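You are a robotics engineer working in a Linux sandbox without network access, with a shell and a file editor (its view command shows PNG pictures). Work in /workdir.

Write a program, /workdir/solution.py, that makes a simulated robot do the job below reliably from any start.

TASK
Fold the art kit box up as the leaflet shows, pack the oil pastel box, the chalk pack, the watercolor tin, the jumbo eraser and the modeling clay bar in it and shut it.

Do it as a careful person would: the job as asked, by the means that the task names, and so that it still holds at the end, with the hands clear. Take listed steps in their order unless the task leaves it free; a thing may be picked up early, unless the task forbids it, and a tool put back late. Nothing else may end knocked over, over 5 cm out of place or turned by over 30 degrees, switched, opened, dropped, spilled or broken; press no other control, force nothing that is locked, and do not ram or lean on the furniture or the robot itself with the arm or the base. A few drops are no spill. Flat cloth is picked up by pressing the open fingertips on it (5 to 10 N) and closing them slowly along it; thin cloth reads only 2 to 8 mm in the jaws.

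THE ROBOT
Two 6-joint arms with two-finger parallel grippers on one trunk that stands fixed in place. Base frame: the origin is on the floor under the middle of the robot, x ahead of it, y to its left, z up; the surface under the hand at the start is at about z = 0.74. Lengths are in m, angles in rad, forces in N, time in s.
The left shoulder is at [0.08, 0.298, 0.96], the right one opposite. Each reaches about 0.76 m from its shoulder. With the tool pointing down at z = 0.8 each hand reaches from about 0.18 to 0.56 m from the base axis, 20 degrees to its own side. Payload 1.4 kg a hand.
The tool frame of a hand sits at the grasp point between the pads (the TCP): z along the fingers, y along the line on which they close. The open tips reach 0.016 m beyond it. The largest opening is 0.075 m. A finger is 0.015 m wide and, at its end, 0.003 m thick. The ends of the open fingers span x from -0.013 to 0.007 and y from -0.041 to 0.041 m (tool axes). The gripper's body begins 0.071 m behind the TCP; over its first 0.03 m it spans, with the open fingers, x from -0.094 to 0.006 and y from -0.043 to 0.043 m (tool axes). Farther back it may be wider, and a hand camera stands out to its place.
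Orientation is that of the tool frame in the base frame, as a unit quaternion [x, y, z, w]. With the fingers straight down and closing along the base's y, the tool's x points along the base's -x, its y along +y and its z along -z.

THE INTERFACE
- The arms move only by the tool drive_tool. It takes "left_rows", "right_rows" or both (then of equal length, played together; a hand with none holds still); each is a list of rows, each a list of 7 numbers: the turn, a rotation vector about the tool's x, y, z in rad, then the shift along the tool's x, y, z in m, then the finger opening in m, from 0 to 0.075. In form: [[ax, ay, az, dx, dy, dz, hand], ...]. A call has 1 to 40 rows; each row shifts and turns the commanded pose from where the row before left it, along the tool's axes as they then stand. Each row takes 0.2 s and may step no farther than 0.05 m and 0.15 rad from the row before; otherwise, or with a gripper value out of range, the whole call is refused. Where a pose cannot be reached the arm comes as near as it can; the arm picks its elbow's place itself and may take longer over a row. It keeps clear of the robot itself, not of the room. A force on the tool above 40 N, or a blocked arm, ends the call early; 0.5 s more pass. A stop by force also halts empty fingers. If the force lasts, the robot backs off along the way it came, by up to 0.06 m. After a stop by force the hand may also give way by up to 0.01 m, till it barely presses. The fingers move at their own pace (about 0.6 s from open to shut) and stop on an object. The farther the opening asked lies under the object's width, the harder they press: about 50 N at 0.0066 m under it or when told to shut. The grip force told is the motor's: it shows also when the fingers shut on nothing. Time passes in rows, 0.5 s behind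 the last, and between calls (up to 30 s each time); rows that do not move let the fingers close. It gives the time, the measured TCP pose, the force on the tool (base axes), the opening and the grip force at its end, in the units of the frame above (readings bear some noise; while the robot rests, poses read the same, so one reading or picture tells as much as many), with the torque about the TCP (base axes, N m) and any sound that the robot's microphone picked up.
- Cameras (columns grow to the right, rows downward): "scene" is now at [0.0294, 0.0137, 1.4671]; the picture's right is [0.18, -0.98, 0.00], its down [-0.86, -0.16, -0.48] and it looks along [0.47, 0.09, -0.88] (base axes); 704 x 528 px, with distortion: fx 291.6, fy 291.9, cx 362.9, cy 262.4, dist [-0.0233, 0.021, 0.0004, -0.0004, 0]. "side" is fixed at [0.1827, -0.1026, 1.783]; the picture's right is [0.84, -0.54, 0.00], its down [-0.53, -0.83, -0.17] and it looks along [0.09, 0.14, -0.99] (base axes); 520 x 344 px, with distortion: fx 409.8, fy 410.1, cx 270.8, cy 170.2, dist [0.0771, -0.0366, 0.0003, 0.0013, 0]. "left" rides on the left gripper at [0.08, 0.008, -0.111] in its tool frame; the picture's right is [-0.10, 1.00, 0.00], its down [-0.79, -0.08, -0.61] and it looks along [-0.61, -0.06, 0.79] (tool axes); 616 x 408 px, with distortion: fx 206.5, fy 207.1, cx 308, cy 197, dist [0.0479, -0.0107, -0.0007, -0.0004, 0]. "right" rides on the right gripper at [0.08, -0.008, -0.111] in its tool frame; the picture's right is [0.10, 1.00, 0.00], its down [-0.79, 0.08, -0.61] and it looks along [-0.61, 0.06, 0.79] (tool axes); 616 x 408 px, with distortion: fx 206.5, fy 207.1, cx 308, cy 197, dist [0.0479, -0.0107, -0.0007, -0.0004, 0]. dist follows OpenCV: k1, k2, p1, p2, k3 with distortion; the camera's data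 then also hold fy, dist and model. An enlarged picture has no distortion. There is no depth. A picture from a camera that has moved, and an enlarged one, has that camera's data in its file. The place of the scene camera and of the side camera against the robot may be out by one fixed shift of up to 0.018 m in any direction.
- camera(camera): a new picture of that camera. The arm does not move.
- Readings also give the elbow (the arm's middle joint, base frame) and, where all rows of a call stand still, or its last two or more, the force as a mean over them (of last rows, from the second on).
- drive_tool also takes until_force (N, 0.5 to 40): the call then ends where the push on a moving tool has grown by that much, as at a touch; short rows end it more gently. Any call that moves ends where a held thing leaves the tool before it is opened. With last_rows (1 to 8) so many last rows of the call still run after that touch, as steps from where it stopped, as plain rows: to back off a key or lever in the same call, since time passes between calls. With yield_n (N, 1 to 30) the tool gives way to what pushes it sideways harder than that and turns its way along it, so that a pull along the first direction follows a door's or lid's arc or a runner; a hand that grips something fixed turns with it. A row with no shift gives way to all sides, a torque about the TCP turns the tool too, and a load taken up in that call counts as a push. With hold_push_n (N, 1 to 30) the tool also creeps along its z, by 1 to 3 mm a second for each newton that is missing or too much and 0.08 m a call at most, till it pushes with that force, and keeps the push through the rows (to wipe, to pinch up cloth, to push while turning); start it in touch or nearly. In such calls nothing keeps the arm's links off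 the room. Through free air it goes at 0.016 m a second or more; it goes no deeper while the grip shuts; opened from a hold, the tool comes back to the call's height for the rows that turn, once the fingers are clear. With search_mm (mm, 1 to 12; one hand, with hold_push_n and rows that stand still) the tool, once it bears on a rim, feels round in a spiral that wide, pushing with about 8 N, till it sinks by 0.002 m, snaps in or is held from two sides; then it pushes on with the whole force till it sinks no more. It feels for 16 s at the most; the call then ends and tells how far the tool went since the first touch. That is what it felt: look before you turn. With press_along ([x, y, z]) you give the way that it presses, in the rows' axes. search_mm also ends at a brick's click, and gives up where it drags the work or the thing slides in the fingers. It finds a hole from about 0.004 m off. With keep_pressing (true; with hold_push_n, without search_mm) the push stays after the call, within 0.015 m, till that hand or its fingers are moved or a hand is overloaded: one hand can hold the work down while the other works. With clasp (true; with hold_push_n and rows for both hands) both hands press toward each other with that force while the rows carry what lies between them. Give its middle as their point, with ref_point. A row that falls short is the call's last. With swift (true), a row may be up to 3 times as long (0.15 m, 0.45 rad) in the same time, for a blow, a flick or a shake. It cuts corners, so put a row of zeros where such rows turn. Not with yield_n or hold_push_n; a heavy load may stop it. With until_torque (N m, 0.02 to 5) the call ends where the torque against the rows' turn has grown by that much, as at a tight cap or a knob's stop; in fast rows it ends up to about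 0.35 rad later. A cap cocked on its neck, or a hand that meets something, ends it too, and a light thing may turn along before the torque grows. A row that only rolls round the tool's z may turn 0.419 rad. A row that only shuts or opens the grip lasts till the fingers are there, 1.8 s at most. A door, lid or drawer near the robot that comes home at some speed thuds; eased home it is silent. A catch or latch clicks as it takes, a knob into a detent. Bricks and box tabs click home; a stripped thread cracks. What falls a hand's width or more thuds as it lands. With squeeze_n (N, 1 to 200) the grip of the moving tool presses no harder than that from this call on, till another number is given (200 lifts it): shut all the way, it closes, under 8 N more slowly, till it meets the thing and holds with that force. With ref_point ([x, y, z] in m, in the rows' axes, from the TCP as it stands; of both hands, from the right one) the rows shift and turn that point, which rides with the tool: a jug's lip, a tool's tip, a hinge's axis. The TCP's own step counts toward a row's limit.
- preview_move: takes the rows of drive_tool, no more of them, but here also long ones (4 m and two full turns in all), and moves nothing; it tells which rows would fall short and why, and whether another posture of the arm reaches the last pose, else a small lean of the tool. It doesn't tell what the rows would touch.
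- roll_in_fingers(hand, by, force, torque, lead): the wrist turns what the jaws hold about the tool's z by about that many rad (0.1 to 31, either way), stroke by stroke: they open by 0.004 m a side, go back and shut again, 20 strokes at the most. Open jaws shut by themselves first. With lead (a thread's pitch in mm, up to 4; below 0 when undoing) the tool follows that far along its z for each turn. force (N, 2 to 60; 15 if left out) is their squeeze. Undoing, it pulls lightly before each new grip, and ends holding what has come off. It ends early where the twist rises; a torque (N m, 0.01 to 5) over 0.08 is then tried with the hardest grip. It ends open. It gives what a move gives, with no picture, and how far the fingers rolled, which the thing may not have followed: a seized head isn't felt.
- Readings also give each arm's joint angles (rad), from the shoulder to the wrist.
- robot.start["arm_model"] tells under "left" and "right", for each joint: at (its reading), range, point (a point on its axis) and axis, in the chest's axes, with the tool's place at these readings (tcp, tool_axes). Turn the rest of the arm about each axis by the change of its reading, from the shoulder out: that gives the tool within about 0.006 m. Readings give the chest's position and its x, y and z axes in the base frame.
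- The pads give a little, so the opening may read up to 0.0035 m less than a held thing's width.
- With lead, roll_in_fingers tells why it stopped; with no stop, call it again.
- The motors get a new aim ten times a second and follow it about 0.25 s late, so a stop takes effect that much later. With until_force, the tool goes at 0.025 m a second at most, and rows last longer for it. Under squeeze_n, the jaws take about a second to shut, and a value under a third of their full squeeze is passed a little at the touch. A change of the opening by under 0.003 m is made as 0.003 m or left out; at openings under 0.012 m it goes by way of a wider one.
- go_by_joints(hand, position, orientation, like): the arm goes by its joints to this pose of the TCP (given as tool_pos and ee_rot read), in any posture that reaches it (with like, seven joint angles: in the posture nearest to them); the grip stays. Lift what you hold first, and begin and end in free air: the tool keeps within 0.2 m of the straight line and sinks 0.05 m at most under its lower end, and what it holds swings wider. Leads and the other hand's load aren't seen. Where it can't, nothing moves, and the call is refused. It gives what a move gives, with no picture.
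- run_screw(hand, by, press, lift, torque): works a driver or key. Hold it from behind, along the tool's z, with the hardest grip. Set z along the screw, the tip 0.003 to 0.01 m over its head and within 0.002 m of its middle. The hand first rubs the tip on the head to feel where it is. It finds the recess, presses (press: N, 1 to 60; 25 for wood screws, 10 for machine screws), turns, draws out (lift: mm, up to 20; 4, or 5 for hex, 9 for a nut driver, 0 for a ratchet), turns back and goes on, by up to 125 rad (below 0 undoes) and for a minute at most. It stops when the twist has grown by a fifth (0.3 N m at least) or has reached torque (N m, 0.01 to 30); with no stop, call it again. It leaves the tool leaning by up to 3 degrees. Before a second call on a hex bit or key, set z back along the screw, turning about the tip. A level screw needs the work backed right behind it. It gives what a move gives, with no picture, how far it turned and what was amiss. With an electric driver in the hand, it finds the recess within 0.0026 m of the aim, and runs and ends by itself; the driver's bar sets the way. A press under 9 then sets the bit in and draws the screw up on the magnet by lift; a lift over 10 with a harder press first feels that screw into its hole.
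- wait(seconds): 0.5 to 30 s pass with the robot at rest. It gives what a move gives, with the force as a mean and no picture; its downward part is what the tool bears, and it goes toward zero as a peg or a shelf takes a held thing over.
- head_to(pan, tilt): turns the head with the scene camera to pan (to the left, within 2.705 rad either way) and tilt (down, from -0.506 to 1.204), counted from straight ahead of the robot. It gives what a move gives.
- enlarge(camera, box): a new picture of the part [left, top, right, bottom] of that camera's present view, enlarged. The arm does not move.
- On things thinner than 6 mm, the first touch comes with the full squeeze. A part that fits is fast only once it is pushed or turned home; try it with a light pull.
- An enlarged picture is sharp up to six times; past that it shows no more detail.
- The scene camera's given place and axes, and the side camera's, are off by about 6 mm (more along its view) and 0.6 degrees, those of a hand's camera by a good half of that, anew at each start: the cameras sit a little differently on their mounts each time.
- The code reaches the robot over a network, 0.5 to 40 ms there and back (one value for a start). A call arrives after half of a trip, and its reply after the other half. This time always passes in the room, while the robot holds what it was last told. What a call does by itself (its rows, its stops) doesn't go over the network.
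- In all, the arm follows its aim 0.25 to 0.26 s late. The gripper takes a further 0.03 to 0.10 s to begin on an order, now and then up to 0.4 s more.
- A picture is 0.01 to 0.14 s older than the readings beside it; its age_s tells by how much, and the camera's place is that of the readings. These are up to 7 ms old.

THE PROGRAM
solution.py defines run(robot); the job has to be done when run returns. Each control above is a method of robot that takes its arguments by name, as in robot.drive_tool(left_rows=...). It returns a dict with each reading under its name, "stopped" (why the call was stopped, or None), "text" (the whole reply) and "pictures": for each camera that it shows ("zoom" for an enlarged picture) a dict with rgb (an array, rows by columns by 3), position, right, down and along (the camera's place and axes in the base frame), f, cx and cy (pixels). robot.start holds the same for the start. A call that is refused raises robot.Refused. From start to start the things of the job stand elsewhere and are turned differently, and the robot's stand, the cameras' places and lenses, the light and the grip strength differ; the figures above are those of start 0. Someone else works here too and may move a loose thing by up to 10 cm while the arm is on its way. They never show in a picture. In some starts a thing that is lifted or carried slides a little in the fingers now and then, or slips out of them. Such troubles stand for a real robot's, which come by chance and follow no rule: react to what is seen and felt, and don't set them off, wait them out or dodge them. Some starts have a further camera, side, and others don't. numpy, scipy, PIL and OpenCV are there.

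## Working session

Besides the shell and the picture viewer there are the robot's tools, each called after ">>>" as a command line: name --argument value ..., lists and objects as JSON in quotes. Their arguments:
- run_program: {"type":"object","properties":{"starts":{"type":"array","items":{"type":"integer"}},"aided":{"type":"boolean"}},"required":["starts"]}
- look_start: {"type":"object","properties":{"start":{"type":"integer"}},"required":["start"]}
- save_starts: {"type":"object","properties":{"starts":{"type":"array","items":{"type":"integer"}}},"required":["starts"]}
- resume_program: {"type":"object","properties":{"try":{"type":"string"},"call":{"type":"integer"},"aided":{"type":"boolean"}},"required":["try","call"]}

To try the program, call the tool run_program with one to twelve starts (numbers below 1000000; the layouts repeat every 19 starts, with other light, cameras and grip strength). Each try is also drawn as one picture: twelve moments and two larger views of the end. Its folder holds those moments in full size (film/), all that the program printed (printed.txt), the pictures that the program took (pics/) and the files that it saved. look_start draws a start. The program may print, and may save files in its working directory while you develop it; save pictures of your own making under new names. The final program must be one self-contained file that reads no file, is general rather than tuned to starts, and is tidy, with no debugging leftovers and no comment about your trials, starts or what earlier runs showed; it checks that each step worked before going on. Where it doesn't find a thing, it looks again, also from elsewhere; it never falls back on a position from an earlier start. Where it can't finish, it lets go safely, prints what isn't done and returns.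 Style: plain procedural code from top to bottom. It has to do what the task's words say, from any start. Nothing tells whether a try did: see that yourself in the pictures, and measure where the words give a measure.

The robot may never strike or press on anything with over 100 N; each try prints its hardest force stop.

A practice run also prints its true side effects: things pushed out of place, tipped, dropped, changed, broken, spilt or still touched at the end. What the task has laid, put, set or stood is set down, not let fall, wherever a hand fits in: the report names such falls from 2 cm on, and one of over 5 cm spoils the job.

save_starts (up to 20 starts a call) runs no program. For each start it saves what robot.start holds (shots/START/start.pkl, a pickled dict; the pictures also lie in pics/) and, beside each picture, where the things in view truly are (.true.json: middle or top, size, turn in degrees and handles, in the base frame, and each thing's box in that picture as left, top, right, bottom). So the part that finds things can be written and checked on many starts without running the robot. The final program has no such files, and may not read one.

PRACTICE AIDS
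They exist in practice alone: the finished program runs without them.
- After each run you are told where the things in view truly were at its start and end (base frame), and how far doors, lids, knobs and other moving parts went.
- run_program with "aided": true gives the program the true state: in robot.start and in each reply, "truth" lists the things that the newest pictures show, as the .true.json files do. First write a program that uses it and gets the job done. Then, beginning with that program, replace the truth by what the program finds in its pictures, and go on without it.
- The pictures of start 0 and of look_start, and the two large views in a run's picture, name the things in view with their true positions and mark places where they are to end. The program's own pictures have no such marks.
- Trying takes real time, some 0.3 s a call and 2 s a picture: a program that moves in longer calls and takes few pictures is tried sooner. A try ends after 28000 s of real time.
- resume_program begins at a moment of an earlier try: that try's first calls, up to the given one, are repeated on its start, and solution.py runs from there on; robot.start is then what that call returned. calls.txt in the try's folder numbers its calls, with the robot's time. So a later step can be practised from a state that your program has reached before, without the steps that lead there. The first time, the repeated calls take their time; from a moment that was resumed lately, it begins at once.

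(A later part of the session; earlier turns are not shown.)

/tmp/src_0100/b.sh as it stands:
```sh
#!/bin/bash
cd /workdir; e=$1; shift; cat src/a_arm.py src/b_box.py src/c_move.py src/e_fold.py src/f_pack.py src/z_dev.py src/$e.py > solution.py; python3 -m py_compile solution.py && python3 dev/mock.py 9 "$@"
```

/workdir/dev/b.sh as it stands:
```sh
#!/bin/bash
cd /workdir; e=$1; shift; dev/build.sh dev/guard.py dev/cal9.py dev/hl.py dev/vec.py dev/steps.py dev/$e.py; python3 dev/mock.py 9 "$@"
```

```bash
cd /workdir && ls src dev && cat src/b.sh src/final.sh && cat src/x15.py src/x8.py && wc -l src/*.py solution.py && ls runs | tail -15
```

```text
dev:
armfit.py
at.py
b.sh
blocked.py
build.sh
bundle.py
cal9.py
dry.py
e1.py
e10.py
e11.py
e12.py
e2.py
e3.py
e4.py
e5.py
e6.py
e7.py
e8.py
e9.py
f1.py
fitcam.py
guard.npy
guard.py
guardfit.py
guardfit2.py
guardfit3.py
hl.py
itemset.py
kin.py
kp.py
kpfit.py
ld.py
lg.py
lib.py
lid.py
lifts.py
lifts2.py
looks.py
looks2.py
mock.py
mock2.py
o.sh
oo.sh
peek.sh
scan.py
scan2.py
steps.py
stops.py
t_items.py
t_lift.py
tab.py
top.py
tq.py
vec.py
viz.py
why.py
zooms.sh

src:
a_arm.py
b.sh
b_box.py
c_move.py
d_see.py
e_fold.py
f_pack.py
final.sh
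g_main.py
x1.py
x10.py
x11.py
x12.py
x13.py
x14.py
x15.py
x2.py
x3.py
x4.py
x5.py
x6.py
x7.py
x8.py
x9.py
z_dev.py
#!/bin/bash
# b.sh NAME [runs/dir logindex]: build solution.py (dev version), optionally with the state of an earlier run
cd /workdir; cat src/a_arm.py src/b_box.py src/c_move.py src/d_see.py src/e_fold.py src/f_pack.py $(ls src/g_*.py 2>/dev/null) src/z_dev.py src/$1.py > solution.py
if [ -n "$2" ]; then python3 - $2 $3 <<'P'
import sys, pickle, base64, zlib
e = pickle.load(open(sys.argv[1] + '/log.pkl', 'rb'))[int(sys.argv[2])]
s = open('solution.py').read().replace('RESUME = None', 'RESUME = ' + repr(base64.b64encode(zlib.compress(pickle.dumps((e['S'], e['TRUE']))))))
open('solution.py', 'w').write(s)
P
python3 dev/at.py $2 $3; fi
python3 -m pyflakes solution.py 2>/dev/null | grep -v redefinition; python3 -m py_compile solution.py
#!/bin/bash
cd /workdir; cat src/a_arm.py src/b_box.py src/c_move.py src/d_see.py src/e_fold.py src/f_pack.py src/g_main.py > solution.py
python3 -m pyflakes solution.py; python3 -m py_compile solution.py; wc -l solution.py; grep -n "print(\| st(\|ints(" solution.py
def main():
    global TIME_ALLOWED, LIMIT
    TIME_ALLOWED = 400; LIMIT = 640
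    try: job([0, 1, 2])
    except Trouble as e: print('TROUBLE', e)
    TIME_ALLOWED = 570
    job([9]); print('DONE')
def main():
    job(); print('DONE')
   172 src/a_arm.py
    97 src/b_box.py
   369 src/c_move.py
   381 src/d_see.py
   439 src/e_fold.py
   263 src/f_pack.py
    95 src/g_main.py
     5 src/x1.py
    14 src/x10.py
     3 src/x11.py
    23 src/x12.py
     9 src/x13.py
     8 src/x14.py
     7 src/x15.py
     5 src/x2.py
    32 src/x3.py
    36 src/x4.py
    12 src/x5.py
     5 src/x6.py
    33 src/x7.py
     2 src/x8.py
    16 src/x9.py
   159 src/z_dev.py
  1982 solution.py
  4167 total
103_start5
103_start7
103_start8
104_start19
104_start20
104_start22
104_start25
104_start28
104_start29
104_start31
104_start33
104_start34
104_start35
104_start37
104_start42
```

```bash
cd /workdir && cat src/z_dev.py && cat src/g_main.py
```

```text
# ================================================================ DEV ONLY
import pickle, time, copy, base64, zlib
RESUME = None
np.set_printoptions(precision=3, suppress=True, linewidth=200)
LOG = []; _out = []
def print(*a):
    _out.append(' '.join(str(x) for x in a)); open('out.txt', 'w').write('\n'.join(_out) + '\n')
NAMES = {'left side': 'far', 'right side': 'near', 'left front ear': 'far front', 'right front ear': 'near front', 'left back ear': 'far back',
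         'right back ear': 'near back', 'front wall': 'front', 'wall top': 'top', 'inner wall': 'inner', 'back wall': 'back', 'lid': 'lid',
         'left lid wing': 'far wing', 'right lid wing': 'near wing', 'lid flap': 'flap'}
TRUTH = {}; TRUE = {n: 0 for n in NAMES.values()}
def note(name, r, kw):
    for t in r.get('truth') or []:
        n = t['name'].replace('art kit box ', ''); TRUTH[n] = t
        if n in NAMES and not S.get('mock'): TRUE[NAMES[n]] = t['now']
    LOG.append(dict(real=time.time(), name=name, kw=kw, told={h: T.copy() for h, T in S.get('told', {}).items()}, r={k: v for k, v in r.items() if k != 'pictures'}))
    odd = [l for l in r.get('text', '').split('\n') if any(w in l for w in ('sound', 'click', 'thud', 'heard', 'out of reach', 'left the tool'))]
    if odd and name != 'start': print('   !', len(LOG) - 1, [l[:150] for l in odd])
_call = call
def snapshot(): return copy.deepcopy({k: v for k, v in S.items() if k not in ('robot', 'reading', 'scene', 'side', 'spy')})
def call(name, **kw):
    if name == 'preview_move': return _call(name, **kw)
    LOG[-1]['S'] = snapshot(); LOG[-1]['TRUE'] = dict(TRUE)
    if S['reading']['time'] > LIMIT: raise SystemError('time cap')
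    r = _call(name, **kw); note(name, r, kw); return r
LIMIT = 1600
VIEWS = []
_take_view = take_view
def take_view(camera, points):
    v = _take_view(camera, points); r = LOG[-1]['r']
    VIEWS.append(dict({k: x for k, x in v.items() if k not in ('light', 'rgb')}, png=cv2.imencode('.png', v['rgb'])[1], log=len(LOG) - 1))
    return v
def true_box():
    if 'mockbox' in S: return S['mockbox']
    t = TRUTH['art kit box']; a = [np.radians(t['yaw'] - 180)]
    T = {t['name'].replace('art kit box ', ''): t for t in LOG[-1]['r'].get('truth') or []}
    if 'right side' in T: a.append(np.arctan2(-T['right side']['axis'][0], T['right side']['axis'][1]))
    if 'front wall' in T: a.append(np.arctan2(T['front wall']['axis'][1], T['front wall']['axis'][0]))
    return pose(turn(2, np.angle(np.exp(1j * np.array(a)).sum())), [*t['centre'][:2], 0.74])
def true_look(cam='side'):
    call('camera', camera=cam); S['box'] = true_box(); S['angles'] = dict(TRUE)
def felt(h):
    q = joints_for(h, read_pose(h)); tau = STIFFNESS * (joints_for(h, S['told'][h]) - q - LAG * S['slip'][h])
    pts, ax, T = chain(h, q); J = np.cross(ax, carry(T, S['aim'][h]['at']) - pts); W = 1 / (STIFFNESS * LAG)
    return S['box'][:3, :3].T @ np.linalg.lstsq(J * W[:, None], tau * W, rcond=None)[0]
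def ints(a): return '[' + ' '.join(f'{x:.0f}' for x in a) + ']'
def st(tag, hands=HANDS):
    r = S['reading']; s = f"{len(LOG)-1} {tag}"
    for h in hands:
        d = S['aim'][h]; c = in_box(carry(d['T'], d['at']))
        if np.abs(c[:2]).max() < 380 and c[2] < 180 or len(hands) == 1:
            s += f" |{h[0]} {ints(fingertip(h))} e{ints(fingertip(h) - c)} F{ints(felt(h))} w{r[h + '_gripper_width'] * 1000:.0f}"
    T = {t['name'].replace('art kit box ', ''): t for t in LOG[-1]['r'].get('truth') or []}; b = T.get('art kit box')
    if b and hands: s += f" |box {ints(in_box(b['centre']))} {b['yaw'] - 180:.0f} {b['tilt']}"
    seen = S.setdefault('seen', {}); ch = {n: a for n, a in TRUE.items() if abs(a - seen.get(n, 0)) > 0.9}; seen.update(ch)
    print(s, ' '.join(f"{n.replace(' ', '_')}={a:.0f}" for n, a in ch.items()))
def bp():
    P = true_box(); return f"box {P[0,3]:.3f} {P[1,3]:.3f} {np.degrees(np.arctan2(P[1,0], P[0,0])):.0f} " + ' '.join(f"{n.replace(' ', '_')}={a:.0f}" for n, a in TRUE.items() if abs(a) > 0.9)
def resync(h):
    start_from_reading(h); C = S['told'][h]
    call('go_by_joints', hand=h, position=C[:3, 3].tolist(), orientation=Rotation.from_matrix(C[:3, :3]).as_quat().tolist(), like=np.insert(joints_for(h, C), 2, 0).tolist())
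def dev_begin(robot):
    note('start', robot.start, {})
    if RESUME:
        state, true = pickle.loads(zlib.decompress(base64.b64decode(RESUME))); S.update(dict(match=0.8, failures=0, adrift=False, missed=set(), skew=dict.fromkeys(HANDS, np.eye(4)), dice=np.random.default_rng(0)) | state, robot=robot); TRUE.update(true); call('wait', seconds=0.5) if 0 else None
        S['reading'] = robot.start if 'left_tool_pos' in robot.start else robot.wait(seconds=0.5)
    else: begin(robot)
def project(p, P):
    d = np.asarray(P, float) - p['position']; z = d @ p['along']; x = d @ p['right'] / z; y = d @ p['down'] / z
    return np.stack([p['cx'] + p['f'] * x, p['cy'] + p.get('fy', p['f']) * y], -1)
def zoom(cam, P=(0, 0, 20), half=0.2):
    p = S.get(cam) if cam == 'side' or cam == 'scene' else None
    p = S[cam] = p or call('camera', camera=cam)['pictures'][cam]; P = in_room(P); u, v = project(p, P)
    w = half * p['f'] / ((P - p['position']) @ p['along']); H, W = p['rgb'].shape[:2]; h = w * H / W
    u = np.clip(u, w, W - w); v = np.clip(v, h, H - h)
    return call('enlarge', camera=cam, box=[int(u - w), int(v - h), int(u + w), int(v + h)])
def run(robot):
    dev_begin(robot)
    try: main()
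    except Trouble as e: print('TROUBLE', len(LOG) - 1, e)
    except Exception:
        import traceback; print('CRASH', traceback.format_exc()[-900:])
    save(); print('end t', S['reading']['time'])
    if TRUTH: print(bp(), where())
def where():
    return {n.split()[-2]: ints(np.array(t['centre'][:2]) * 1000) for n, t in TRUTH.items() if n in SUPPLIES or n in ('art kit box', 'supplies mat')}
def item_error(name):
    if name not in TRUTH: return ''
    t = TRUTH[name]; T = S['supplies'][name]; g = S['box'][:2, 3] - true_box()[:2, 3]
    return f"err {ints(1000 * (T[:2, 3] - t['centre'][:2] - g))} {(np.degrees(np.arctan2(T[1, 0], T[0, 0])) - t['yaw'] + 90) % 180 - 90:.0f}"
_look = look
def look(names=(), expected={}):
    t0 = time.time(); old = dict(S['angles']); oldbox = S['box']; n = len(VIEWS)
    try: _look(names, expected)
    except Trouble:
        if not TRUTH: raise
        print('LOOK FAILED')
    LOOKS.append(dict(views=(n, len(VIEWS)), old=old, names=names, expected=expected, oldbox=oldbox, box=S['box'], angles=dict(S['angles']), true=dict(TRUE), truebox=true_box() if TRUTH else None, gauge=S.get('gauge')))
    B = S['box']; s = f"look {len(LOOKS) - 1} @{len(LOG) - 1} m{S.get('match', 0):.2f} {B[0,3]:.3f} {B[1,3]:.3f} {np.degrees(np.arctan2(B[1,0], B[0,0])):.0f} "
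    s += ' '.join(f"{n.replace(' ', '_')}={a:.0f}" + (f"({TRUE[n]:.0f})" if TRUTH else '') for n, a in S['angles'].items() if n != 'floor' and (abs(a - old[n]) > 5 or n in expected or TRUTH and abs(a - TRUE[n]) > 5))
    if TRUTH:
        d = np.linalg.inv(S['gauge'] @ true_box()) @ B; s += f" | err {ints(d[:2, 3] * 1000)} {np.degrees(d[1, 0]):.1f}"
        if CRUTCH:
            bad = {n: a for n, a in TRUE.items() if abs(a - S['angles'][n]) > CRUTCH}; S['angles'].update(bad)
            if bad or np.abs(d[:2, 3]).max() > 0.008: s += ' CRUTCH'; S['box'] = S['gauge'] @ true_box()
    print(s)
LOOKS = []; CRUTCH = 0
_calibrate = calibrate
def calibrate():
    _calibrate(); print('calibrated t', S['reading']['time'], 'leaflet', S['leaflet'][:2, 3], round(np.degrees(S['leaflet'][1, 0])))
    if TRUTH:
        S['gauge'] = S['box'] @ np.linalg.inv(true_box()); print(where(), 'gauge', ints(1000 * (S['box'] - true_box())[:2, 3]))
_find = find_supplies
def find_supplies(names, elsewhere):
    found = _find(names, elsewhere); print('found', len(LOG) - 1, {n.split()[-2]: ints(1000 * T[:2, 3]) + item_error(n) for n, T in found.items()}, 'missing', set(names) - set(found)); return found
def save():
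    LOG[-1]['S'] = snapshot(); LOG[-1]['TRUE'] = dict(TRUE)
    for n, x in (('log', LOG), ('views', VIEWS), ('looks', LOOKS)): pickle.dump(x, open(n + '.pkl', 'wb'))

import sys
_go = go
def go(paths, *a, **k):
    f = sys._getframe(1)
    if f.f_code.co_name == 'move': f = f.f_back
    try: _go(paths, *a, **k)
    finally:
        if f.f_code.co_name not in ('travel', 'press_on'):
            L = f.f_locals; stops = L.get('stops') if isinstance(L.get('stops'), dict) else L.get('way') or L.get('right') or {}
            tag = [n for n, path in stops.items() if any(p is q[-1] for p in path for q in paths.values())]
            if tag != ['land'] or f.f_code.co_name == 'pack':
                if tag != ['leave'] or f.f_code.co_name != 'make_stroke': st(tag[-1] if tag else 'off' if f.f_code.co_name == 'make_stroke' else f.f_code.co_name)
_best_plan = best_plan
def best_plan(planner, names, best, moves):
    t = time.process_time(); p, goal = _best_plan(planner, names, best, moves)
    print('==', S['reading']['time'], names[0], p['after'] if goal is None else f"move {goal[0,3]:.3f} {goal[1,3]:.3f} {np.degrees(np.arctan2(goal[1,0], goal[0,0])):.0f}", f'{time.process_time() - t:.0f}s')
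    if goal is None and 'stops' in p:
        T = p['stops']['near'][0]['T']
        print('plan', round(p['cost'], 2), p['hand'], ints(in_box(carry(T, TIP))), (S['box'][:3, :3].T @ T[:3, [0, 2]]).T.round(2).tolist(), p['spot'], p['R'][:, [0, 2]].T.round(2).tolist())
    return p, goal
_let_go = let_go
def let_go(): print('trouble:', len(LOG) - 1, sys.exc_info()[1]); _let_go()
_pack = pack
def pack(name):
    print('==', S['reading']['time'], 'pack', name)
    try: _pack(name)
    except NoPosture as e: print('  no posture', e); raise
_draw_in = draw_in
def draw_in(name): print('==', S['reading']['time'], 'draw in', name); _draw_in(name)
_packing_way = packing_way
def packing_way(name): print('way', name, ints(1000 * S['supplies'][name][:2, 3]), item_error(name)); return _packing_way(name)
_rehearse = rehearse
def rehearse(*parts):
    try: _rehearse(*parts)
    except Trouble as e: print('rehearsal', sys._getframe(1).f_code.co_name, str(e)[:150]); raise
def job(steps=None):
    for k, (_, action, *arguments) in enumerate(STEPS):
        if k >= S.get('stage', 0) and (steps is None or k in steps):
            S['stage'] = k; globals()[action.__name__](*arguments)


# ---------------------------------------------------------------- the job

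FOLDING_PLACE, PACKING_PLACE = (0.405, -0.1, -8), (0.42, -0.08, -26)      # where the arms reach best: x, y, degrees
TIME_ALLOWED = 1500


def fold(least, planner, place):
    """Work on these creases till each is seen to keep its least angle."""
    moves = 0
    for tries_left in range(9 + 3 * len(least), -1, -1):
        names = [name for name in least if S['angles'][name] < least[name]]
        if not names:
            return
        if not tries_left or S['reading']['time'] > TIME_ALLOWED:
            raise Trouble('could not fold ' + ', '.join(names))
        before, moved, expected, goal = S['angles'], ['back', 'lid'] * int(S['angles']['lid'] > 9), {}, None
        try:
            plan, goal = best_plan(planner, names, place, moves)
            if goal is None:
                moved += list(plan['after'])
                plan['action'](**plan)
                expected = plan['after']
            else:
                move_box(goal)
        except Trouble:
            let_go()
        look(moved, expected)
        moves = 0 if goal is None else moves + 1
        if any(S['angles'][name] > before[name] + 3 for name in expected):
            S['failures'] = 0
        elif moves != 1:
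            S['failures'] += 1


def pack_supplies():
    """Pack what is not yet in the box, the things within reach first, till all are seen inside."""
    for tries_left in range(12, -1, -1):
        seen = find_supplies(set(SUPPLIES) - S['packed'], True) | find_supplies(S['packed'], False)
        S['packed'] = S['packed'] - set(seen) | set(filter(lies_in_box, seen))
        loose = [name for name in SUPPLIES if name not in S['packed']]
        if not loose:
            return
        if not tries_left or S['reading']['time'] > TIME_ALLOWED:
            raise Trouble('could not pack the ' + ', '.join(loose))
        before, out_of_reach = len(S['packed']), []
        try:
            for name in filter(seen.__contains__, sorted(loose, key=S['missed'].__contains__)):
                try:
                    pack(name)
                except NoPosture:
                    out_of_reach.append(name)
            if out_of_reach:
                draw_in(min(out_of_reach, key=lambda name: abs(S['supplies'][name][0, 3] - 0.4)))
        except Trouble:
            let_go()
        S['failures'] = 0 if len(S['packed']) > before else S['failures'] + 0.5
        look()


def shut_box():
    """Shut the lid, and see that it is still shut a while later."""
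    fold({'lid': 74}, plan_shut, PACKING_PLACE)
    call('wait', seconds=8)
    look(['back', 'lid'])
    fold({'lid': 74}, plan_shut, PACKING_PLACE)


STEPS = [
    ('find the blank', calibrate),
    ('find the supplies', find_supplies, SUPPLIES, False),
    ('fold the sides up', fold, {'far': 76, 'near': 76}, plan_side, FOLDING_PLACE),
    ('fold the ears in', fold, dict.fromkeys(('far front', 'near back', 'near front', 'far back'), 55), plan_ear, FOLDING_PLACE),
    ('fold the front wall over and latch it', fold, {'inner': 80}, plan_front, FOLDING_PLACE),
    ('lift the lid', fold, {'back': 13}, plan_back, FOLDING_PLACE),
    ('fold the back wall up', fold, {'back': 34}, plan_back, PACKING_PLACE),
    ('fold the wings in', fold, {'far wing': 84, 'near wing': 84}, plan_wing, PACKING_PLACE),
    ('fold the flap in', fold, {'flap': 48}, plan_flap, PACKING_PLACE),
    ('pack the supplies', pack_supplies),
    ('shut the box', shut_box)]


def run(robot):
    begin(robot)
    for k, (_, action, *arguments) in enumerate(STEPS):
        try:
            action(*arguments)
        except Trouble as trouble:
            print(f'Stopped: {trouble}. Not done: ' + '; '.join(step[0] for step in STEPS[k:]) + '.')
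            let_go()
            with suppress(Trouble):
                park()
            return
    print('The box is folded, packed and shut.')
```

```bash
cd /workdir && src/b.sh x15 && tail -8 solution.py
```

```text
            S['stage'] = k; globals()[action.__name__](*arguments)
def main():
    global TIME_ALLOWED, LIMIT
    TIME_ALLOWED = 400; LIMIT = 640
    try: job([0, 1, 2])
    except Trouble as e: print('TROUBLE', e)
    TIME_ALLOWED = 570
    job([9]); print('DONE')
```

>>> run_program --starts '[4,6,9,0,7,16,18,15,14,13,3,10]' --aided true

```text
start 4: the program ran to its end; ended at 584 s after 330 calls; force stops 0; side effects: none; picture: runs/105_start4/film.png
truly, at the start (base frame, m): art kit box middle [0.318, -0.24, 0.741], turned -176.0 degrees; oil pastel box middle [0.188, 0.151, 0.754], turned 99.0 degrees; art kit box inside top [0.318, -0.241, 0.743], turned -176.0 degrees; chalk pack middle [0.267, 0.148, 0.755], turned 95.0 degrees; watercolor tin middle [0.338, 0.168, 0.753], turned 99.0 degrees; jumbo eraser middle [0.403, 0.164, 0.754], turned 95.0 degrees; modeling clay bar middle [0.459, 0.183, 0.755], turned 99.0 degrees; art kit box front wall middle [0.309, -0.122, 0.741], turned to -0.0 degrees (shut 90.0, open 0.0); art kit box wall top middle [0.307, -0.092, 0.741], turned to -0.0 degrees (shut 90.0, open 0.0); art kit box left front ear middle [0.447, -0.112, 0.741], turned to -0.0 degrees (shut 90.0, open 0.0); art kit box left side middle [0.456, -0.229, 0.741], turned to 0.0 degrees (shut 90.0, open 0.0); art kit box inner wall middle [0.305, -0.063, 0.741], turned to -0.0 degrees (shut 90.0, open 0.0); art kit box right front ear middle [0.172, -0.133, 0.741], turned to -0.0 degrees (shut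 90.0, open 0.0); art kit box back wall middle [0.327, -0.357, 0.741], turned to -0.0 degrees (shut 90.0, open 0.0); art kit box right side middle [0.18, -0.25, 0.741], turned to 0.0 degrees (shut 90.0, open 0.0); art kit box left back ear middle [0.465, -0.346, 0.741], turned to 0.0 degrees (shut 90.0, open 0.0)
truly, at the end (base frame, m): art kit box middle [0.403, -0.16, 0.741], turned 172.0 degrees; oil pastel box middle [0.187, 0.15, 0.754], turned 99.0 degrees; art kit box inside top [0.403, -0.162, 0.743], turned 172.0 degrees; chalk pack middle [0.438, -0.182, 0.753], turned -8.0 degrees; watercolor tin middle [0.442, -0.127, 0.751], turned 173.0 degrees; jumbo eraser middle [0.354, -0.107, 0.752], turned 173.0 degrees; modeling clay bar middle [0.387, 0.172, 0.759], turned 98.0 degrees; supplies mat middle [0.317, 0.159, 0.742], turned 97.0 degrees; art kit box right front ear middle [0.29, -0.034, 0.769], turned to -41.8 degrees (shut 90.0, open 0.0); art kit box lid flap middle [0.357, -0.497, 0.741], turned to 0.0 degrees (shut 90.0, open 0.0); art kit box inner wall middle [0.428, 0.016, 0.742], turned to -0.0 degrees (shut 90.0, open 0.0); art kit box lid middle [0.372, -0.389, 0.742], turned to -0.0 degrees (shut 90.0, open 0.0); art kit box wall top middle [0.424, -0.014, 0.742], turned to -0.0 degrees (shut 90.0, open 0.0); art kit box right lid wing middle [0.245, -0.376, 0.742], turned to 0.0 degrees (shut 90.0, open 0.0); art kit box front wall middle [0.419, -0.043, 0.742], turned to 0.0 degrees (shut 90.0, open 0.0); art kit box left lid wing middle [0.498, -0.41, 0.742], turned to 0.0 degrees (shut 90.0, open 0.0)
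truly, parts that move: art kit box front wall turns from 90 (shut) to 0 (open) degrees: -0 at the start, -0 to 0.1 on the way, 0 at the end; art kit box wall top turns from 90 (shut) to 0 (open) degrees: -0 at the start, -0 to -0 on the way, -0 at the end; art kit box left front ear turns from 90 (shut) to 0 (open) degrees: -0 at the start, -76 to -0 on the way, -41.4 at the end; art kit box left side turns from 90 (shut) to 0 (open) degrees: 0 at the start, 0 to 160.2 on the way, 90.1 at the end; art kit box inner wall turns from 90 (shut) to 0 (open) degrees: -0 at the start, -0 to -0 on the way, -0 at the end; art kit box right front ear turns from 90 (shut) to 0 (open) degrees: -0 at the start, -76.3 to 0.1 on the way, -41.8 at the end; art kit box back wall turns from 90 (shut) to 0 (open) degrees: -0 at the start, -0.3 to 0.1 on the way, 0 at the end; art kit box right side turns from 90 (shut) to 0 (open) degrees: 0 at the start, 0 to 160.4 on the way, 93.9 at the end

start 6: the program ran to its end; ended at 503 s after 255 calls; force stops 0; side effects: none; picture: runs/105_start6/film.png
truly, at the start (base frame, m): art kit box middle [0.362, -0.227, 0.741], turned 178.0 degrees; oil pastel box middle [0.483, 0.138, 0.754], turned -96.0 degrees; art kit box inside top [0.362, -0.228, 0.743], turned 178.0 degrees; chalk pack middle [0.408, 0.16, 0.755], turned -100.0 degrees; watercolor tin middle [0.334, 0.159, 0.753], turned -96.0 degrees; jumbo eraser middle [0.272, 0.18, 0.754], turned -100.0 degrees; modeling clay bar middle [0.213, 0.176, 0.755], turned -96.0 degrees; art kit box right front ear middle [0.229, -0.103, 0.741], turned to -0.0 degrees (shut 90.0, open 0.0); art kit box inner wall middle [0.369, -0.049, 0.741], turned to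 -0.0 degrees (shut 90.0, open 0.0); art kit box wall top middle [0.368, -0.079, 0.741], turned to -0.0 degrees (shut 90.0, open 0.0); art kit box front wall middle [0.367, -0.109, 0.741], turned to -0.0 degrees (shut 90.0, open 0.0); art kit box right side middle [0.224, -0.221, 0.741], turned to 0.0 degrees (shut 90.0, open 0.0); supplies mat middle [0.355, 0.162, 0.742], turned -98.0 degrees; art kit box left front ear middle [0.504, -0.115, 0.741], turned to -0.0 degrees (shut 90.0, open 0.0); art kit box left side middle [0.5, -0.233, 0.741], turned to 0.0 degrees (shut 90.0, open 0.0); art kit box right back ear middle [0.219, -0.338, 0.741], turned to 0.0 degrees (shut 90.0, open 0.0)
truly, at the end (base frame, m): art kit box middle [0.358, -0.212, 0.741], turned 155.0 degrees; oil pastel box middle [0.294, -0.212, 0.752], turned -115.0 degrees; art kit box inside top [0.357, -0.213, 0.743], turned 155.0 degrees; chalk pack middle [0.392, -0.245, 0.753], turned 154.0 degrees; watercolor tin middle [0.41, -0.194, 0.751], turned 154.0 degrees; jumbo eraser middle [0.331, -0.148, 0.752], turned -25.0 degrees; modeling clay bar middle [0.355, -0.28, 0.753], turned 154.0 degrees; art kit box left lid wing middle [0.374, -0.478, 0.742], turned to 0.0 degrees (shut 90.0, open 0.0); art kit box left back ear middle [0.43, -0.367, 0.768], turned to -42.2 degrees (shut 90.0, open 0.0); art kit box lid middle [0.259, -0.421, 0.742], turned to -0.0 degrees (shut 90.0, open 0.0); art kit box lid flap middle [0.213, -0.519, 0.742], turned to 0.0 degrees (shut 90.0, open 0.0); supplies mat middle [0.356, 0.162, 0.742], turned -98.0 degrees; art kit box back wall middle [0.307, -0.319, 0.741], turned to 0.0 degrees (shut 90.0, open 0.0); art kit box right lid wing middle [0.142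, -0.37, 0.742], turned to 0.0 degrees (shut 90.0, open 0.0); art kit box left side middle [0.459, -0.259, 0.768], turned to 89.9 degrees (shut 90.0, open 0.0); art kit box right back ear middle [0.196, -0.262, 0.768], turned to -26.7 degrees (shut 90.0, open 0.0)
truly, parts that move: art kit box right front ear turns from 90 (shut) to 0 (open) degrees: -0 at the start, -44.8 to -0 on the way, -23.3 at the end; art kit box inner wall turns from 90 (shut) to 0 (open) degrees: -0 at the start, -0 to -0 on the way, -0 at the end; art kit box wall top turns from 90 (shut) to 0 (open) degrees: -0 at the start, -0 to -0 on the way, -0 at the end; art kit box front wall turns from 90 (shut) to 0 (open) degrees: -0 at the start, -0 to -0 on the way, 0 at the end; art kit box right side turns from 90 (shut) to 0 (open) degrees: 0 at the start, 0 to 152.6 on the way, 89.8 at the end; art kit box left front ear turns from 90 (shut) to 0 (open) degrees: -0 at the start, -76.8 to -0 on the way, -42.1 at the end; art kit box left side turns from 90 (shut) to 0 (open) degrees: 0 at the start, 0 to 160.5 on the way, 89.9 at the end; art kit box right back ear turns from 90 (shut) to 0 (open) degrees: 0 at the start, -51 to 0 on the way, -26.7 at the end

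start 9: the program ran to its end; ended at 567 s after 276 calls; force stops 0; side effects: none; picture: runs/105_start9/film.png
truly, at the start (base frame, m): art kit box middle [0.394, -0.123, 0.741], turned 172.0 degrees; oil pastel box middle [0.494, 0.243, 0.754], turned -76.0 degrees; art kit box inside top [0.394, -0.125, 0.743], turned 172.0 degrees; chalk pack middle [0.416, 0.239, 0.755], turned -80.0 degrees; watercolor tin middle [0.347, 0.213, 0.753], turned -76.0 degrees; jumbo eraser middle [0.281, 0.212, 0.754], turned -80.0 degrees; modeling clay bar middle [0.227, 0.188, 0.755], turned -76.0 degrees; art kit box right side middle [0.257, -0.105, 0.741], turned to 0.0 degrees (shut 90.0, open 0.0); art kit box right front ear middle [0.273, 0.012, 0.741], turned to -0.0 degrees (shut 90.0, open 0.0); art kit box front wall middle [0.41, -0.006, 0.741], turned to -0.0 degrees (shut 90.0, open 0.0); art kit box wall top middle [0.414, 0.024, 0.741], turned to -0.0 degrees (shut 90.0, open 0.0); supplies mat middle [0.366, 0.223, 0.742], turned -78.0 degrees; art kit box right back ear middle [0.242, -0.221, 0.741], turned to 0.0 degrees (shut 90.0, open 0.0); art kit box inner wall middle [0.418, 0.053, 0.741], turned to -0.0 degrees (shut 90.0, open 0.0); art kit box back wall middle [0.378, -0.24, 0.741], turned to -0.0 degrees (shut 90.0, open 0.0); art kit box left front ear middle [0.546, -0.025, 0.741], turned to -0.0 degrees (shut 90.0, open 0.0)
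truly, at the end (base frame, m): art kit box middle [0.417, -0.105, 0.741], turned 171.0 degrees; oil pastel box middle [0.353, -0.124, 0.752], turned -98.0 degrees; art kit box inside top [0.417, -0.107, 0.743], turned 171.0 degrees; chalk pack middle [0.453, -0.124, 0.753], turned -9.0 degrees; watercolor tin middle [0.458, -0.073, 0.751], turned -8.0 degrees; jumbo eraser middle [0.373, -0.048, 0.752], turned -8.0 degrees; modeling clay bar middle [0.424, -0.168, 0.753], turned 172.0 degrees; supplies mat middle [0.366, 0.223, 0.742], turned -78.0 degrees; art kit box lid flap middle [0.365, -0.441, 0.741], turned to 0.0 degrees (shut 90.0, open 0.0); art kit box lid middle [0.382, -0.334, 0.742], turned to -0.0 degrees (shut 90.0, open 0.0); art kit box right lid wing middle [0.255, -0.318, 0.742], turned to 0.0 degrees (shut 90.0, open 0.0); art kit box left lid wing middle [0.507, -0.357, 0.742], turned to 0.0 degrees (shut 90.0, open 0.0); art kit box inner wall middle [0.444, 0.07, 0.742], turned to -0.0 degrees (shut 90.0, open 0.0); art kit box right front ear middle [0.299, 0.032, 0.742], turned to 0.3 degrees (shut 90.0, open 0.0); art kit box wall top middle [0.44, 0.041, 0.742], turned to -0.0 degrees (shut 90.0, open 0.0); art kit box back wall middle [0.399, -0.222, 0.741], turned to 0.0 degrees (shut 90.0, open 0.0)
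truly, parts that move: art kit box right side turns from 90 (shut) to 0 (open) degrees: 0 at the start, 0 to 0.1 on the way, 0 at the end; art kit box right front ear turns from 90 (shut) to 0 (open) degrees: -0 at the start, -0 to 0.3 on the way, 0.3 at the end; art kit box front wall turns from 90 (shut) to 0 (open) degrees: -0 at the start, -0 to 0.3 on the way, 0.3 at the end; art kit box wall top turns from 90 (shut) to 0 (open) degrees: -0 at the start, -0 to -0 on the way, -0 at the end; art kit box right back ear turns from 90 (shut) to 0 (open) degrees: 0 at the start, 0 to 0.1 on the way, 0.1 at the end; art kit box inner wall turns from 90 (shut) to 0 (open) degrees: -0 at the start, -0 to -0 on the way, -0 at the end; art kit box back wall turns from 90 (shut) to 0 (open) degrees: -0 at the start, -0.3 to 0.1 on the way, 0 at the end; art kit box left front ear turns from 90 (shut) to 0 (open) degrees: -0 at the start, -75.9 to 0.1 on the way, -41.2 at the end

start 0: the program ran to its end; ended at 452 s after 242 calls; force stops 0; side effects: none; picture: runs/105_start0/film.png
truly, at the start (base frame, m): art kit box middle [0.408, -0.028, 0.741], turned 144.0 degrees; oil pastel box middle [0.496, 0.301, 0.754], turned -76.0 degrees; art kit box inside top [0.407, -0.03, 0.743], turned 144.0 degrees; chalk pack middle [0.417, 0.297, 0.755], turned -80.0 degrees; watercolor tin middle [0.348, 0.271, 0.753], turned -76.0 degrees; jumbo eraser middle [0.283, 0.27, 0.754], turned -80.0 degrees; modeling clay bar middle [0.229, 0.246, 0.755], turned -76.0 degrees; art kit box right side middle [0.296, 0.052, 0.741], turned to 0.0 degrees (shut 90.0, open 0.0); art kit box right back ear middle [0.228, -0.044, 0.741], turned to 0.0 degrees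 (shut 90.0, open 0.0); art kit box back wall middle [0.34, -0.125, 0.741], turned to -0.0 degrees (shut 90.0, open 0.0); art kit box right front ear middle [0.364, 0.148, 0.741], turned to -0.0 degrees (shut 90.0, open 0.0); supplies mat middle [0.367, 0.281, 0.742], turned -78.0 degrees; art kit box right lid wing middle [0.168, -0.145, 0.741], turned to 0.0 degrees (shut 90.0, open 0.0); art kit box front wall middle [0.477, 0.068, 0.741], turned to -0.0 degrees (shut 90.0, open 0.0); art kit box lid middle [0.274, -0.216, 0.741], turned to 0.0 degrees (shut 90.0, open 0.0); art kit box wall top middle [0.494, 0.092, 0.741], turned to -0.0 degrees (shut 90.0, open 0.0)
truly, at the end (base frame, m): art kit box middle [0.399, -0.094, 0.741], turned 162.0 degrees; oil pastel box middle [0.331, -0.1, 0.752], turned 72.0 degrees; art kit box inside top [0.399, -0.096, 0.743], turned 162.0 degrees; chalk pack middle [0.428, -0.114, 0.753], turned 159.0 degrees; watercolor tin middle [0.444, -0.068, 0.751], turned -17.0 degrees; jumbo eraser middle [0.356, -0.031, 0.752], turned 163.0 degrees; modeling clay bar middle [0.398, -0.156, 0.753], turned -18.0 degrees; supplies mat middle [0.368, 0.281, 0.742], turned -78.0 degrees; art kit box lid flap middle [0.296, -0.418, 0.741], turned to 0.0 degrees (shut 90.0, open 0.0); art kit box lid middle [0.329, -0.314, 0.742], turned to -0.0 degrees (shut 90.0, open 0.0); art kit box left lid wing middle [0.45, -0.357, 0.742], turned to 0.0 degrees (shut 90.0, open 0.0); art kit box right front ear middle [0.309, 0.05, 0.769], turned to -41.8 degrees (shut 90.0, open 0.0); art kit box right lid wing middle [0.206, -0.279, 0.742], turned to 0.0 degrees (shut 90.0, open 0.0); art kit box inner wall middle [0.453, 0.075, 0.742], turned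 to -0.0 degrees (shut 90.0, open 0.0); art kit box wall top middle [0.444, 0.047, 0.742], turned to -0.0 degrees (shut 90.0, open 0.0); art kit box left back ear middle [0.491, -0.239, 0.768], turned to -42.8 degrees (shut 90.0, open 0.0)
truly, parts that move: art kit box right side turns from 90 (shut) to 0 (open) degrees: 0 at the start, 0 to 160.3 on the way, 91.8 at the end; art kit box right back ear turns from 90 (shut) to 0 (open) degrees: 0 at the start, -76.2 to 0.1 on the way, -41.8 at the end; art kit box back wall turns from 90 (shut) to 0 (open) degrees: -0 at the start, -0 to 0.1 on the way, 0 at the end; art kit box right front ear turns from 90 (shut) to 0 (open) degrees: -0 at the start, -76.3 to 0.1 on the way, -41.8 at the end; art kit box right lid wing turns from 90 (shut) to 0 (open) degrees: 0 at the start, 0 to 0 on the way, 0 at the end; art kit box front wall turns from 90 (shut) to 0 (open) degrees: -0 at the start, -0 to -0 on the way, 0 at the end; art kit box lid turns from 90 (shut) to 0 (open) degrees: 0 at the start, -0.1 to 0 on the way, -0 at the end; art kit box wall top turns from 90 (shut) to 0 (open) degrees: -0 at the start, -0 to -0 on the way, -0 at the end

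start 7: the program ran to its end; ended at 576 s after 323 calls; force stops 0; side effects: none; picture: runs/105_start7/film.png
truly, at the start (base frame, m): art kit box middle [0.371, -0.05, 0.741], turned -178.0 degrees; oil pastel box middle [0.512, 0.25, 0.754], turned -88.0 degrees; art kit box inside top [0.371, -0.052, 0.743], turned -178.0 degrees; chalk pack middle [0.434, 0.262, 0.755], turned -92.0 degrees; watercolor tin middle [0.361, 0.25, 0.753], turned -88.0 degrees; jumbo eraser middle [0.297, 0.263, 0.754], turned -92.0 degrees; modeling clay bar middle [0.239, 0.251, 0.755], turned -88.0 degrees; art kit box right side middle [0.232, -0.054, 0.741], turned to 0.0 degrees (shut 90.0, open 0.0); art kit box right front ear middle [0.229, 0.063, 0.741], turned to -0.0 degrees (shut 90.0, open 0.0); art kit box front wall middle [0.367, 0.068, 0.741], turned to -0.0 degrees (shut 90.0, open 0.0); art kit box wall top middle [0.366, 0.098, 0.741], turned to -0.0 degrees (shut 90.0, open 0.0); art kit box inner wall middle [0.365, 0.127, 0.741], turned to -0.0 degrees (shut 90.0, open 0.0); art kit box right back ear middle [0.236, -0.172, 0.741], turned to 0.0 degrees (shut 90.0, open 0.0); art kit box back wall middle [0.374, -0.168, 0.741], turned to -0.0 degrees (shut 90.0, open 0.0); supplies mat middle [0.382, 0.256, 0.742], turned -90.0 degrees; art kit box left front ear middle [0.505, 0.072, 0.741], turned to -0.0 degrees (shut 90.0, open 0.0)
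truly, at the end (base frame, m): art kit box middle [0.405, -0.103, 0.741], turned 170.0 degrees; oil pastel box middle [0.339, -0.126, 0.752], turned 80.0 degrees; art kit box inside top [0.404, -0.104, 0.743], turned 170.0 degrees; chalk pack middle [0.434, -0.123, 0.753], turned -10.0 degrees; watercolor tin middle [0.445, -0.073, 0.751], turned -10.0 degrees; jumbo eraser middle [0.358, -0.05, 0.752], turned -10.0 degrees; modeling clay bar middle [0.407, 0.26, 0.755], turned -81.0 degrees; supplies mat middle [0.384, 0.256, 0.742], turned -90.0 degrees; art kit box lid flap middle [0.345, -0.437, 0.741], turned to 0.0 degrees (shut 90.0, open 0.0); art kit box lid middle [0.364, -0.33, 0.742], turned to -0.0 degrees (shut 90.0, open 0.0); art kit box right lid wing middle [0.238, -0.311, 0.742], turned to 0.1 degrees (shut 90.0, open 0.0); art kit box left lid wing middle [0.489, -0.356, 0.742], turned to 0.0 degrees (shut 90.0, open 0.0); art kit box right front ear middle [0.296, 0.029, 0.769], turned to -41.6 degrees (shut 90.0, open 0.0); art kit box inner wall middle [0.436, 0.072, 0.742], turned to -0.0 degrees (shut 90.0, open 0.0); art kit box wall top middle [0.431, 0.043, 0.742], turned to -0.0 degrees (shut 90.0, open 0.0); art kit box back wall middle [0.384, -0.219, 0.742], turned to 0.0 degrees (shut 90.0, open 0.0)
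truly, parts that move: art kit box right side turns from 90 (shut) to 0 (open) degrees: 0 at the start, 0 to 160.2 on the way, 92.6 at the end; art kit box right front ear turns from 90 (shut) to 0 (open) degrees: -0 at the start, -76 to -0 on the way, -41.6 at the end; art kit box front wall turns from 90 (shut) to 0 (open) degrees: -0 at the start, -0 to -0 on the way, 0 at the end; art kit box wall top turns from 90 (shut) to 0 (open) degrees: -0 at the start, -0 to -0 on the way, -0 at the end; art kit box inner wall turns from 90 (shut) to 0 (open) degrees: -0 at the start, -0 to -0 on the way, -0 at the end; art kit box right back ear turns from 90 (shut) to 0 (open) degrees: 0 at the start, -75.9 to 0.1 on the way, -41.6 at the end; art kit box back wall turns from 90 (shut) to 0 (open) degrees: -0 at the start, -0 to 0.1 on the way, 0 at the end; art kit box left front ear turns from 90 (shut) to 0 (open) degrees: -0 at the start, -75.2 to -0 on the way, -40.5 at the end

start 16: the program ran to its end; ended at 600 s after 289 calls; force stops 0; side effects: none; picture: runs/105_start16/film.png
truly, at the start (base frame, m): art kit box middle [0.346, -0.015, 0.741], turned 150.0 degrees; oil pastel box middle [0.509, 0.265, 0.754], turned -99.0 degrees; art kit box inside top [0.345, -0.016, 0.743], turned 150.0 degrees; chalk pack middle [0.435, 0.292, 0.755], turned -103.0 degrees; watercolor tin middle [0.361, 0.294, 0.753], turned -99.0 degrees; jumbo eraser middle [0.301, 0.318, 0.754], turned -103.0 degrees; modeling clay bar middle [0.242, 0.318, 0.755], turned -99.0 degrees; art kit box right side middle [0.226, 0.055, 0.741], turned to 0.0 degrees (shut 90.0, open 0.0); art kit box right front ear middle [0.286, 0.156, 0.741], turned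 to -0.0 degrees (shut 90.0, open 0.0); art kit box right back ear middle [0.167, -0.047, 0.741], turned to 0.0 degrees (shut 90.0, open 0.0); art kit box front wall middle [0.405, 0.087, 0.741], turned to -0.0 degrees (shut 90.0, open 0.0); art kit box wall top middle [0.42, 0.113, 0.741], turned to -0.0 degrees (shut 90.0, open 0.0); art kit box back wall middle [0.286, -0.117, 0.741], turned to -0.0 degrees (shut 90.0, open 0.0); art kit box inner wall middle [0.435, 0.138, 0.741], turned to -0.0 degrees (shut 90.0, open 0.0); supplies mat middle [0.383, 0.296, 0.742], turned -101.0 degrees; art kit box left side middle [0.465, -0.084, 0.741], turned to 0.0 degrees (shut 90.0, open 0.0)
truly, at the end (base frame, m): art kit box middle [0.398, -0.079, 0.741], turned 160.0 degrees; oil pastel box middle [0.328, -0.086, 0.752], turned -109.0 degrees; art kit box inside top [0.397, -0.081, 0.743], turned 160.0 degrees; chalk pack middle [0.43, -0.106, 0.753], turned 156.0 degrees; watercolor tin middle [0.446, -0.055, 0.751], turned -19.0 degrees; jumbo eraser middle [0.358, -0.021, 0.752], turned -19.0 degrees; modeling clay bar middle [0.392, -0.143, 0.753], turned 160.0 degrees; supplies mat middle [0.383, 0.296, 0.742], turned -101.0 degrees; art kit box lid flap middle [0.283, -0.399, 0.741], turned to 0.0 degrees (shut 90.0, open 0.0); art kit box right front ear middle [0.312, 0.068, 0.769], turned to -43.4 degrees (shut 90.0, open 0.0); art kit box left lid wing middle [0.439, -0.343, 0.742], turned to 0.1 degrees (shut 90.0, open 0.0); art kit box lid middle [0.32, -0.297, 0.742], turned to -0.0 degrees (shut 90.0, open 0.0); art kit box inner wall middle [0.458, 0.088, 0.742], turned to -0.0 degrees (shut 90.0, open 0.0); art kit box wall top middle [0.448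, 0.06, 0.742], turned to -0.0 degrees (shut 90.0, open 0.0); art kit box right lid wing middle [0.198, -0.257, 0.742], turned to 0.1 degrees (shut 90.0, open 0.0); art kit box front wall middle [0.438, 0.032, 0.742], turned to 0.0 degrees (shut 90.0, open 0.0)
truly, parts that move: art kit box right side turns from 90 (shut) to 0 (open) degrees: 0 at the start, 0 to 160.8 on the way, 92.2 at the end; art kit box right front ear turns from 90 (shut) to 0 (open) degrees: -0 at the start, -78 to 0.2 on the way, -43.4 at the end; art kit box right back ear turns from 90 (shut) to 0 (open) degrees: 0 at the start, -78 to 0.1 on the way, -43.3 at the end; art kit box front wall turns from 90 (shut) to 0 (open) degrees: -0 at the start, -0 to 0.2 on the way, 0 at the end; art kit box wall top turns from 90 (shut) to 0 (open) degrees: -0 at the start, -0 to -0 on the way, -0 at the end; art kit box back wall turns from 90 (shut) to 0 (open) degrees: -0 at the start, -0.3 to 0.1 on the way, 0 at the end; art kit box inner wall turns from 90 (shut) to 0 (open) degrees: -0 at the start, -0 to -0 on the way, -0 at the end; art kit box left side turns from 90 (shut) to 0 (open) degrees: 0 at the start, 0 to 160.9 on the way, 90.6 at the end

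start 18: the program ran to its end; ended at 581 s after 349 calls; force stops 0; side effects: none; picture: runs/105_start18/film.png
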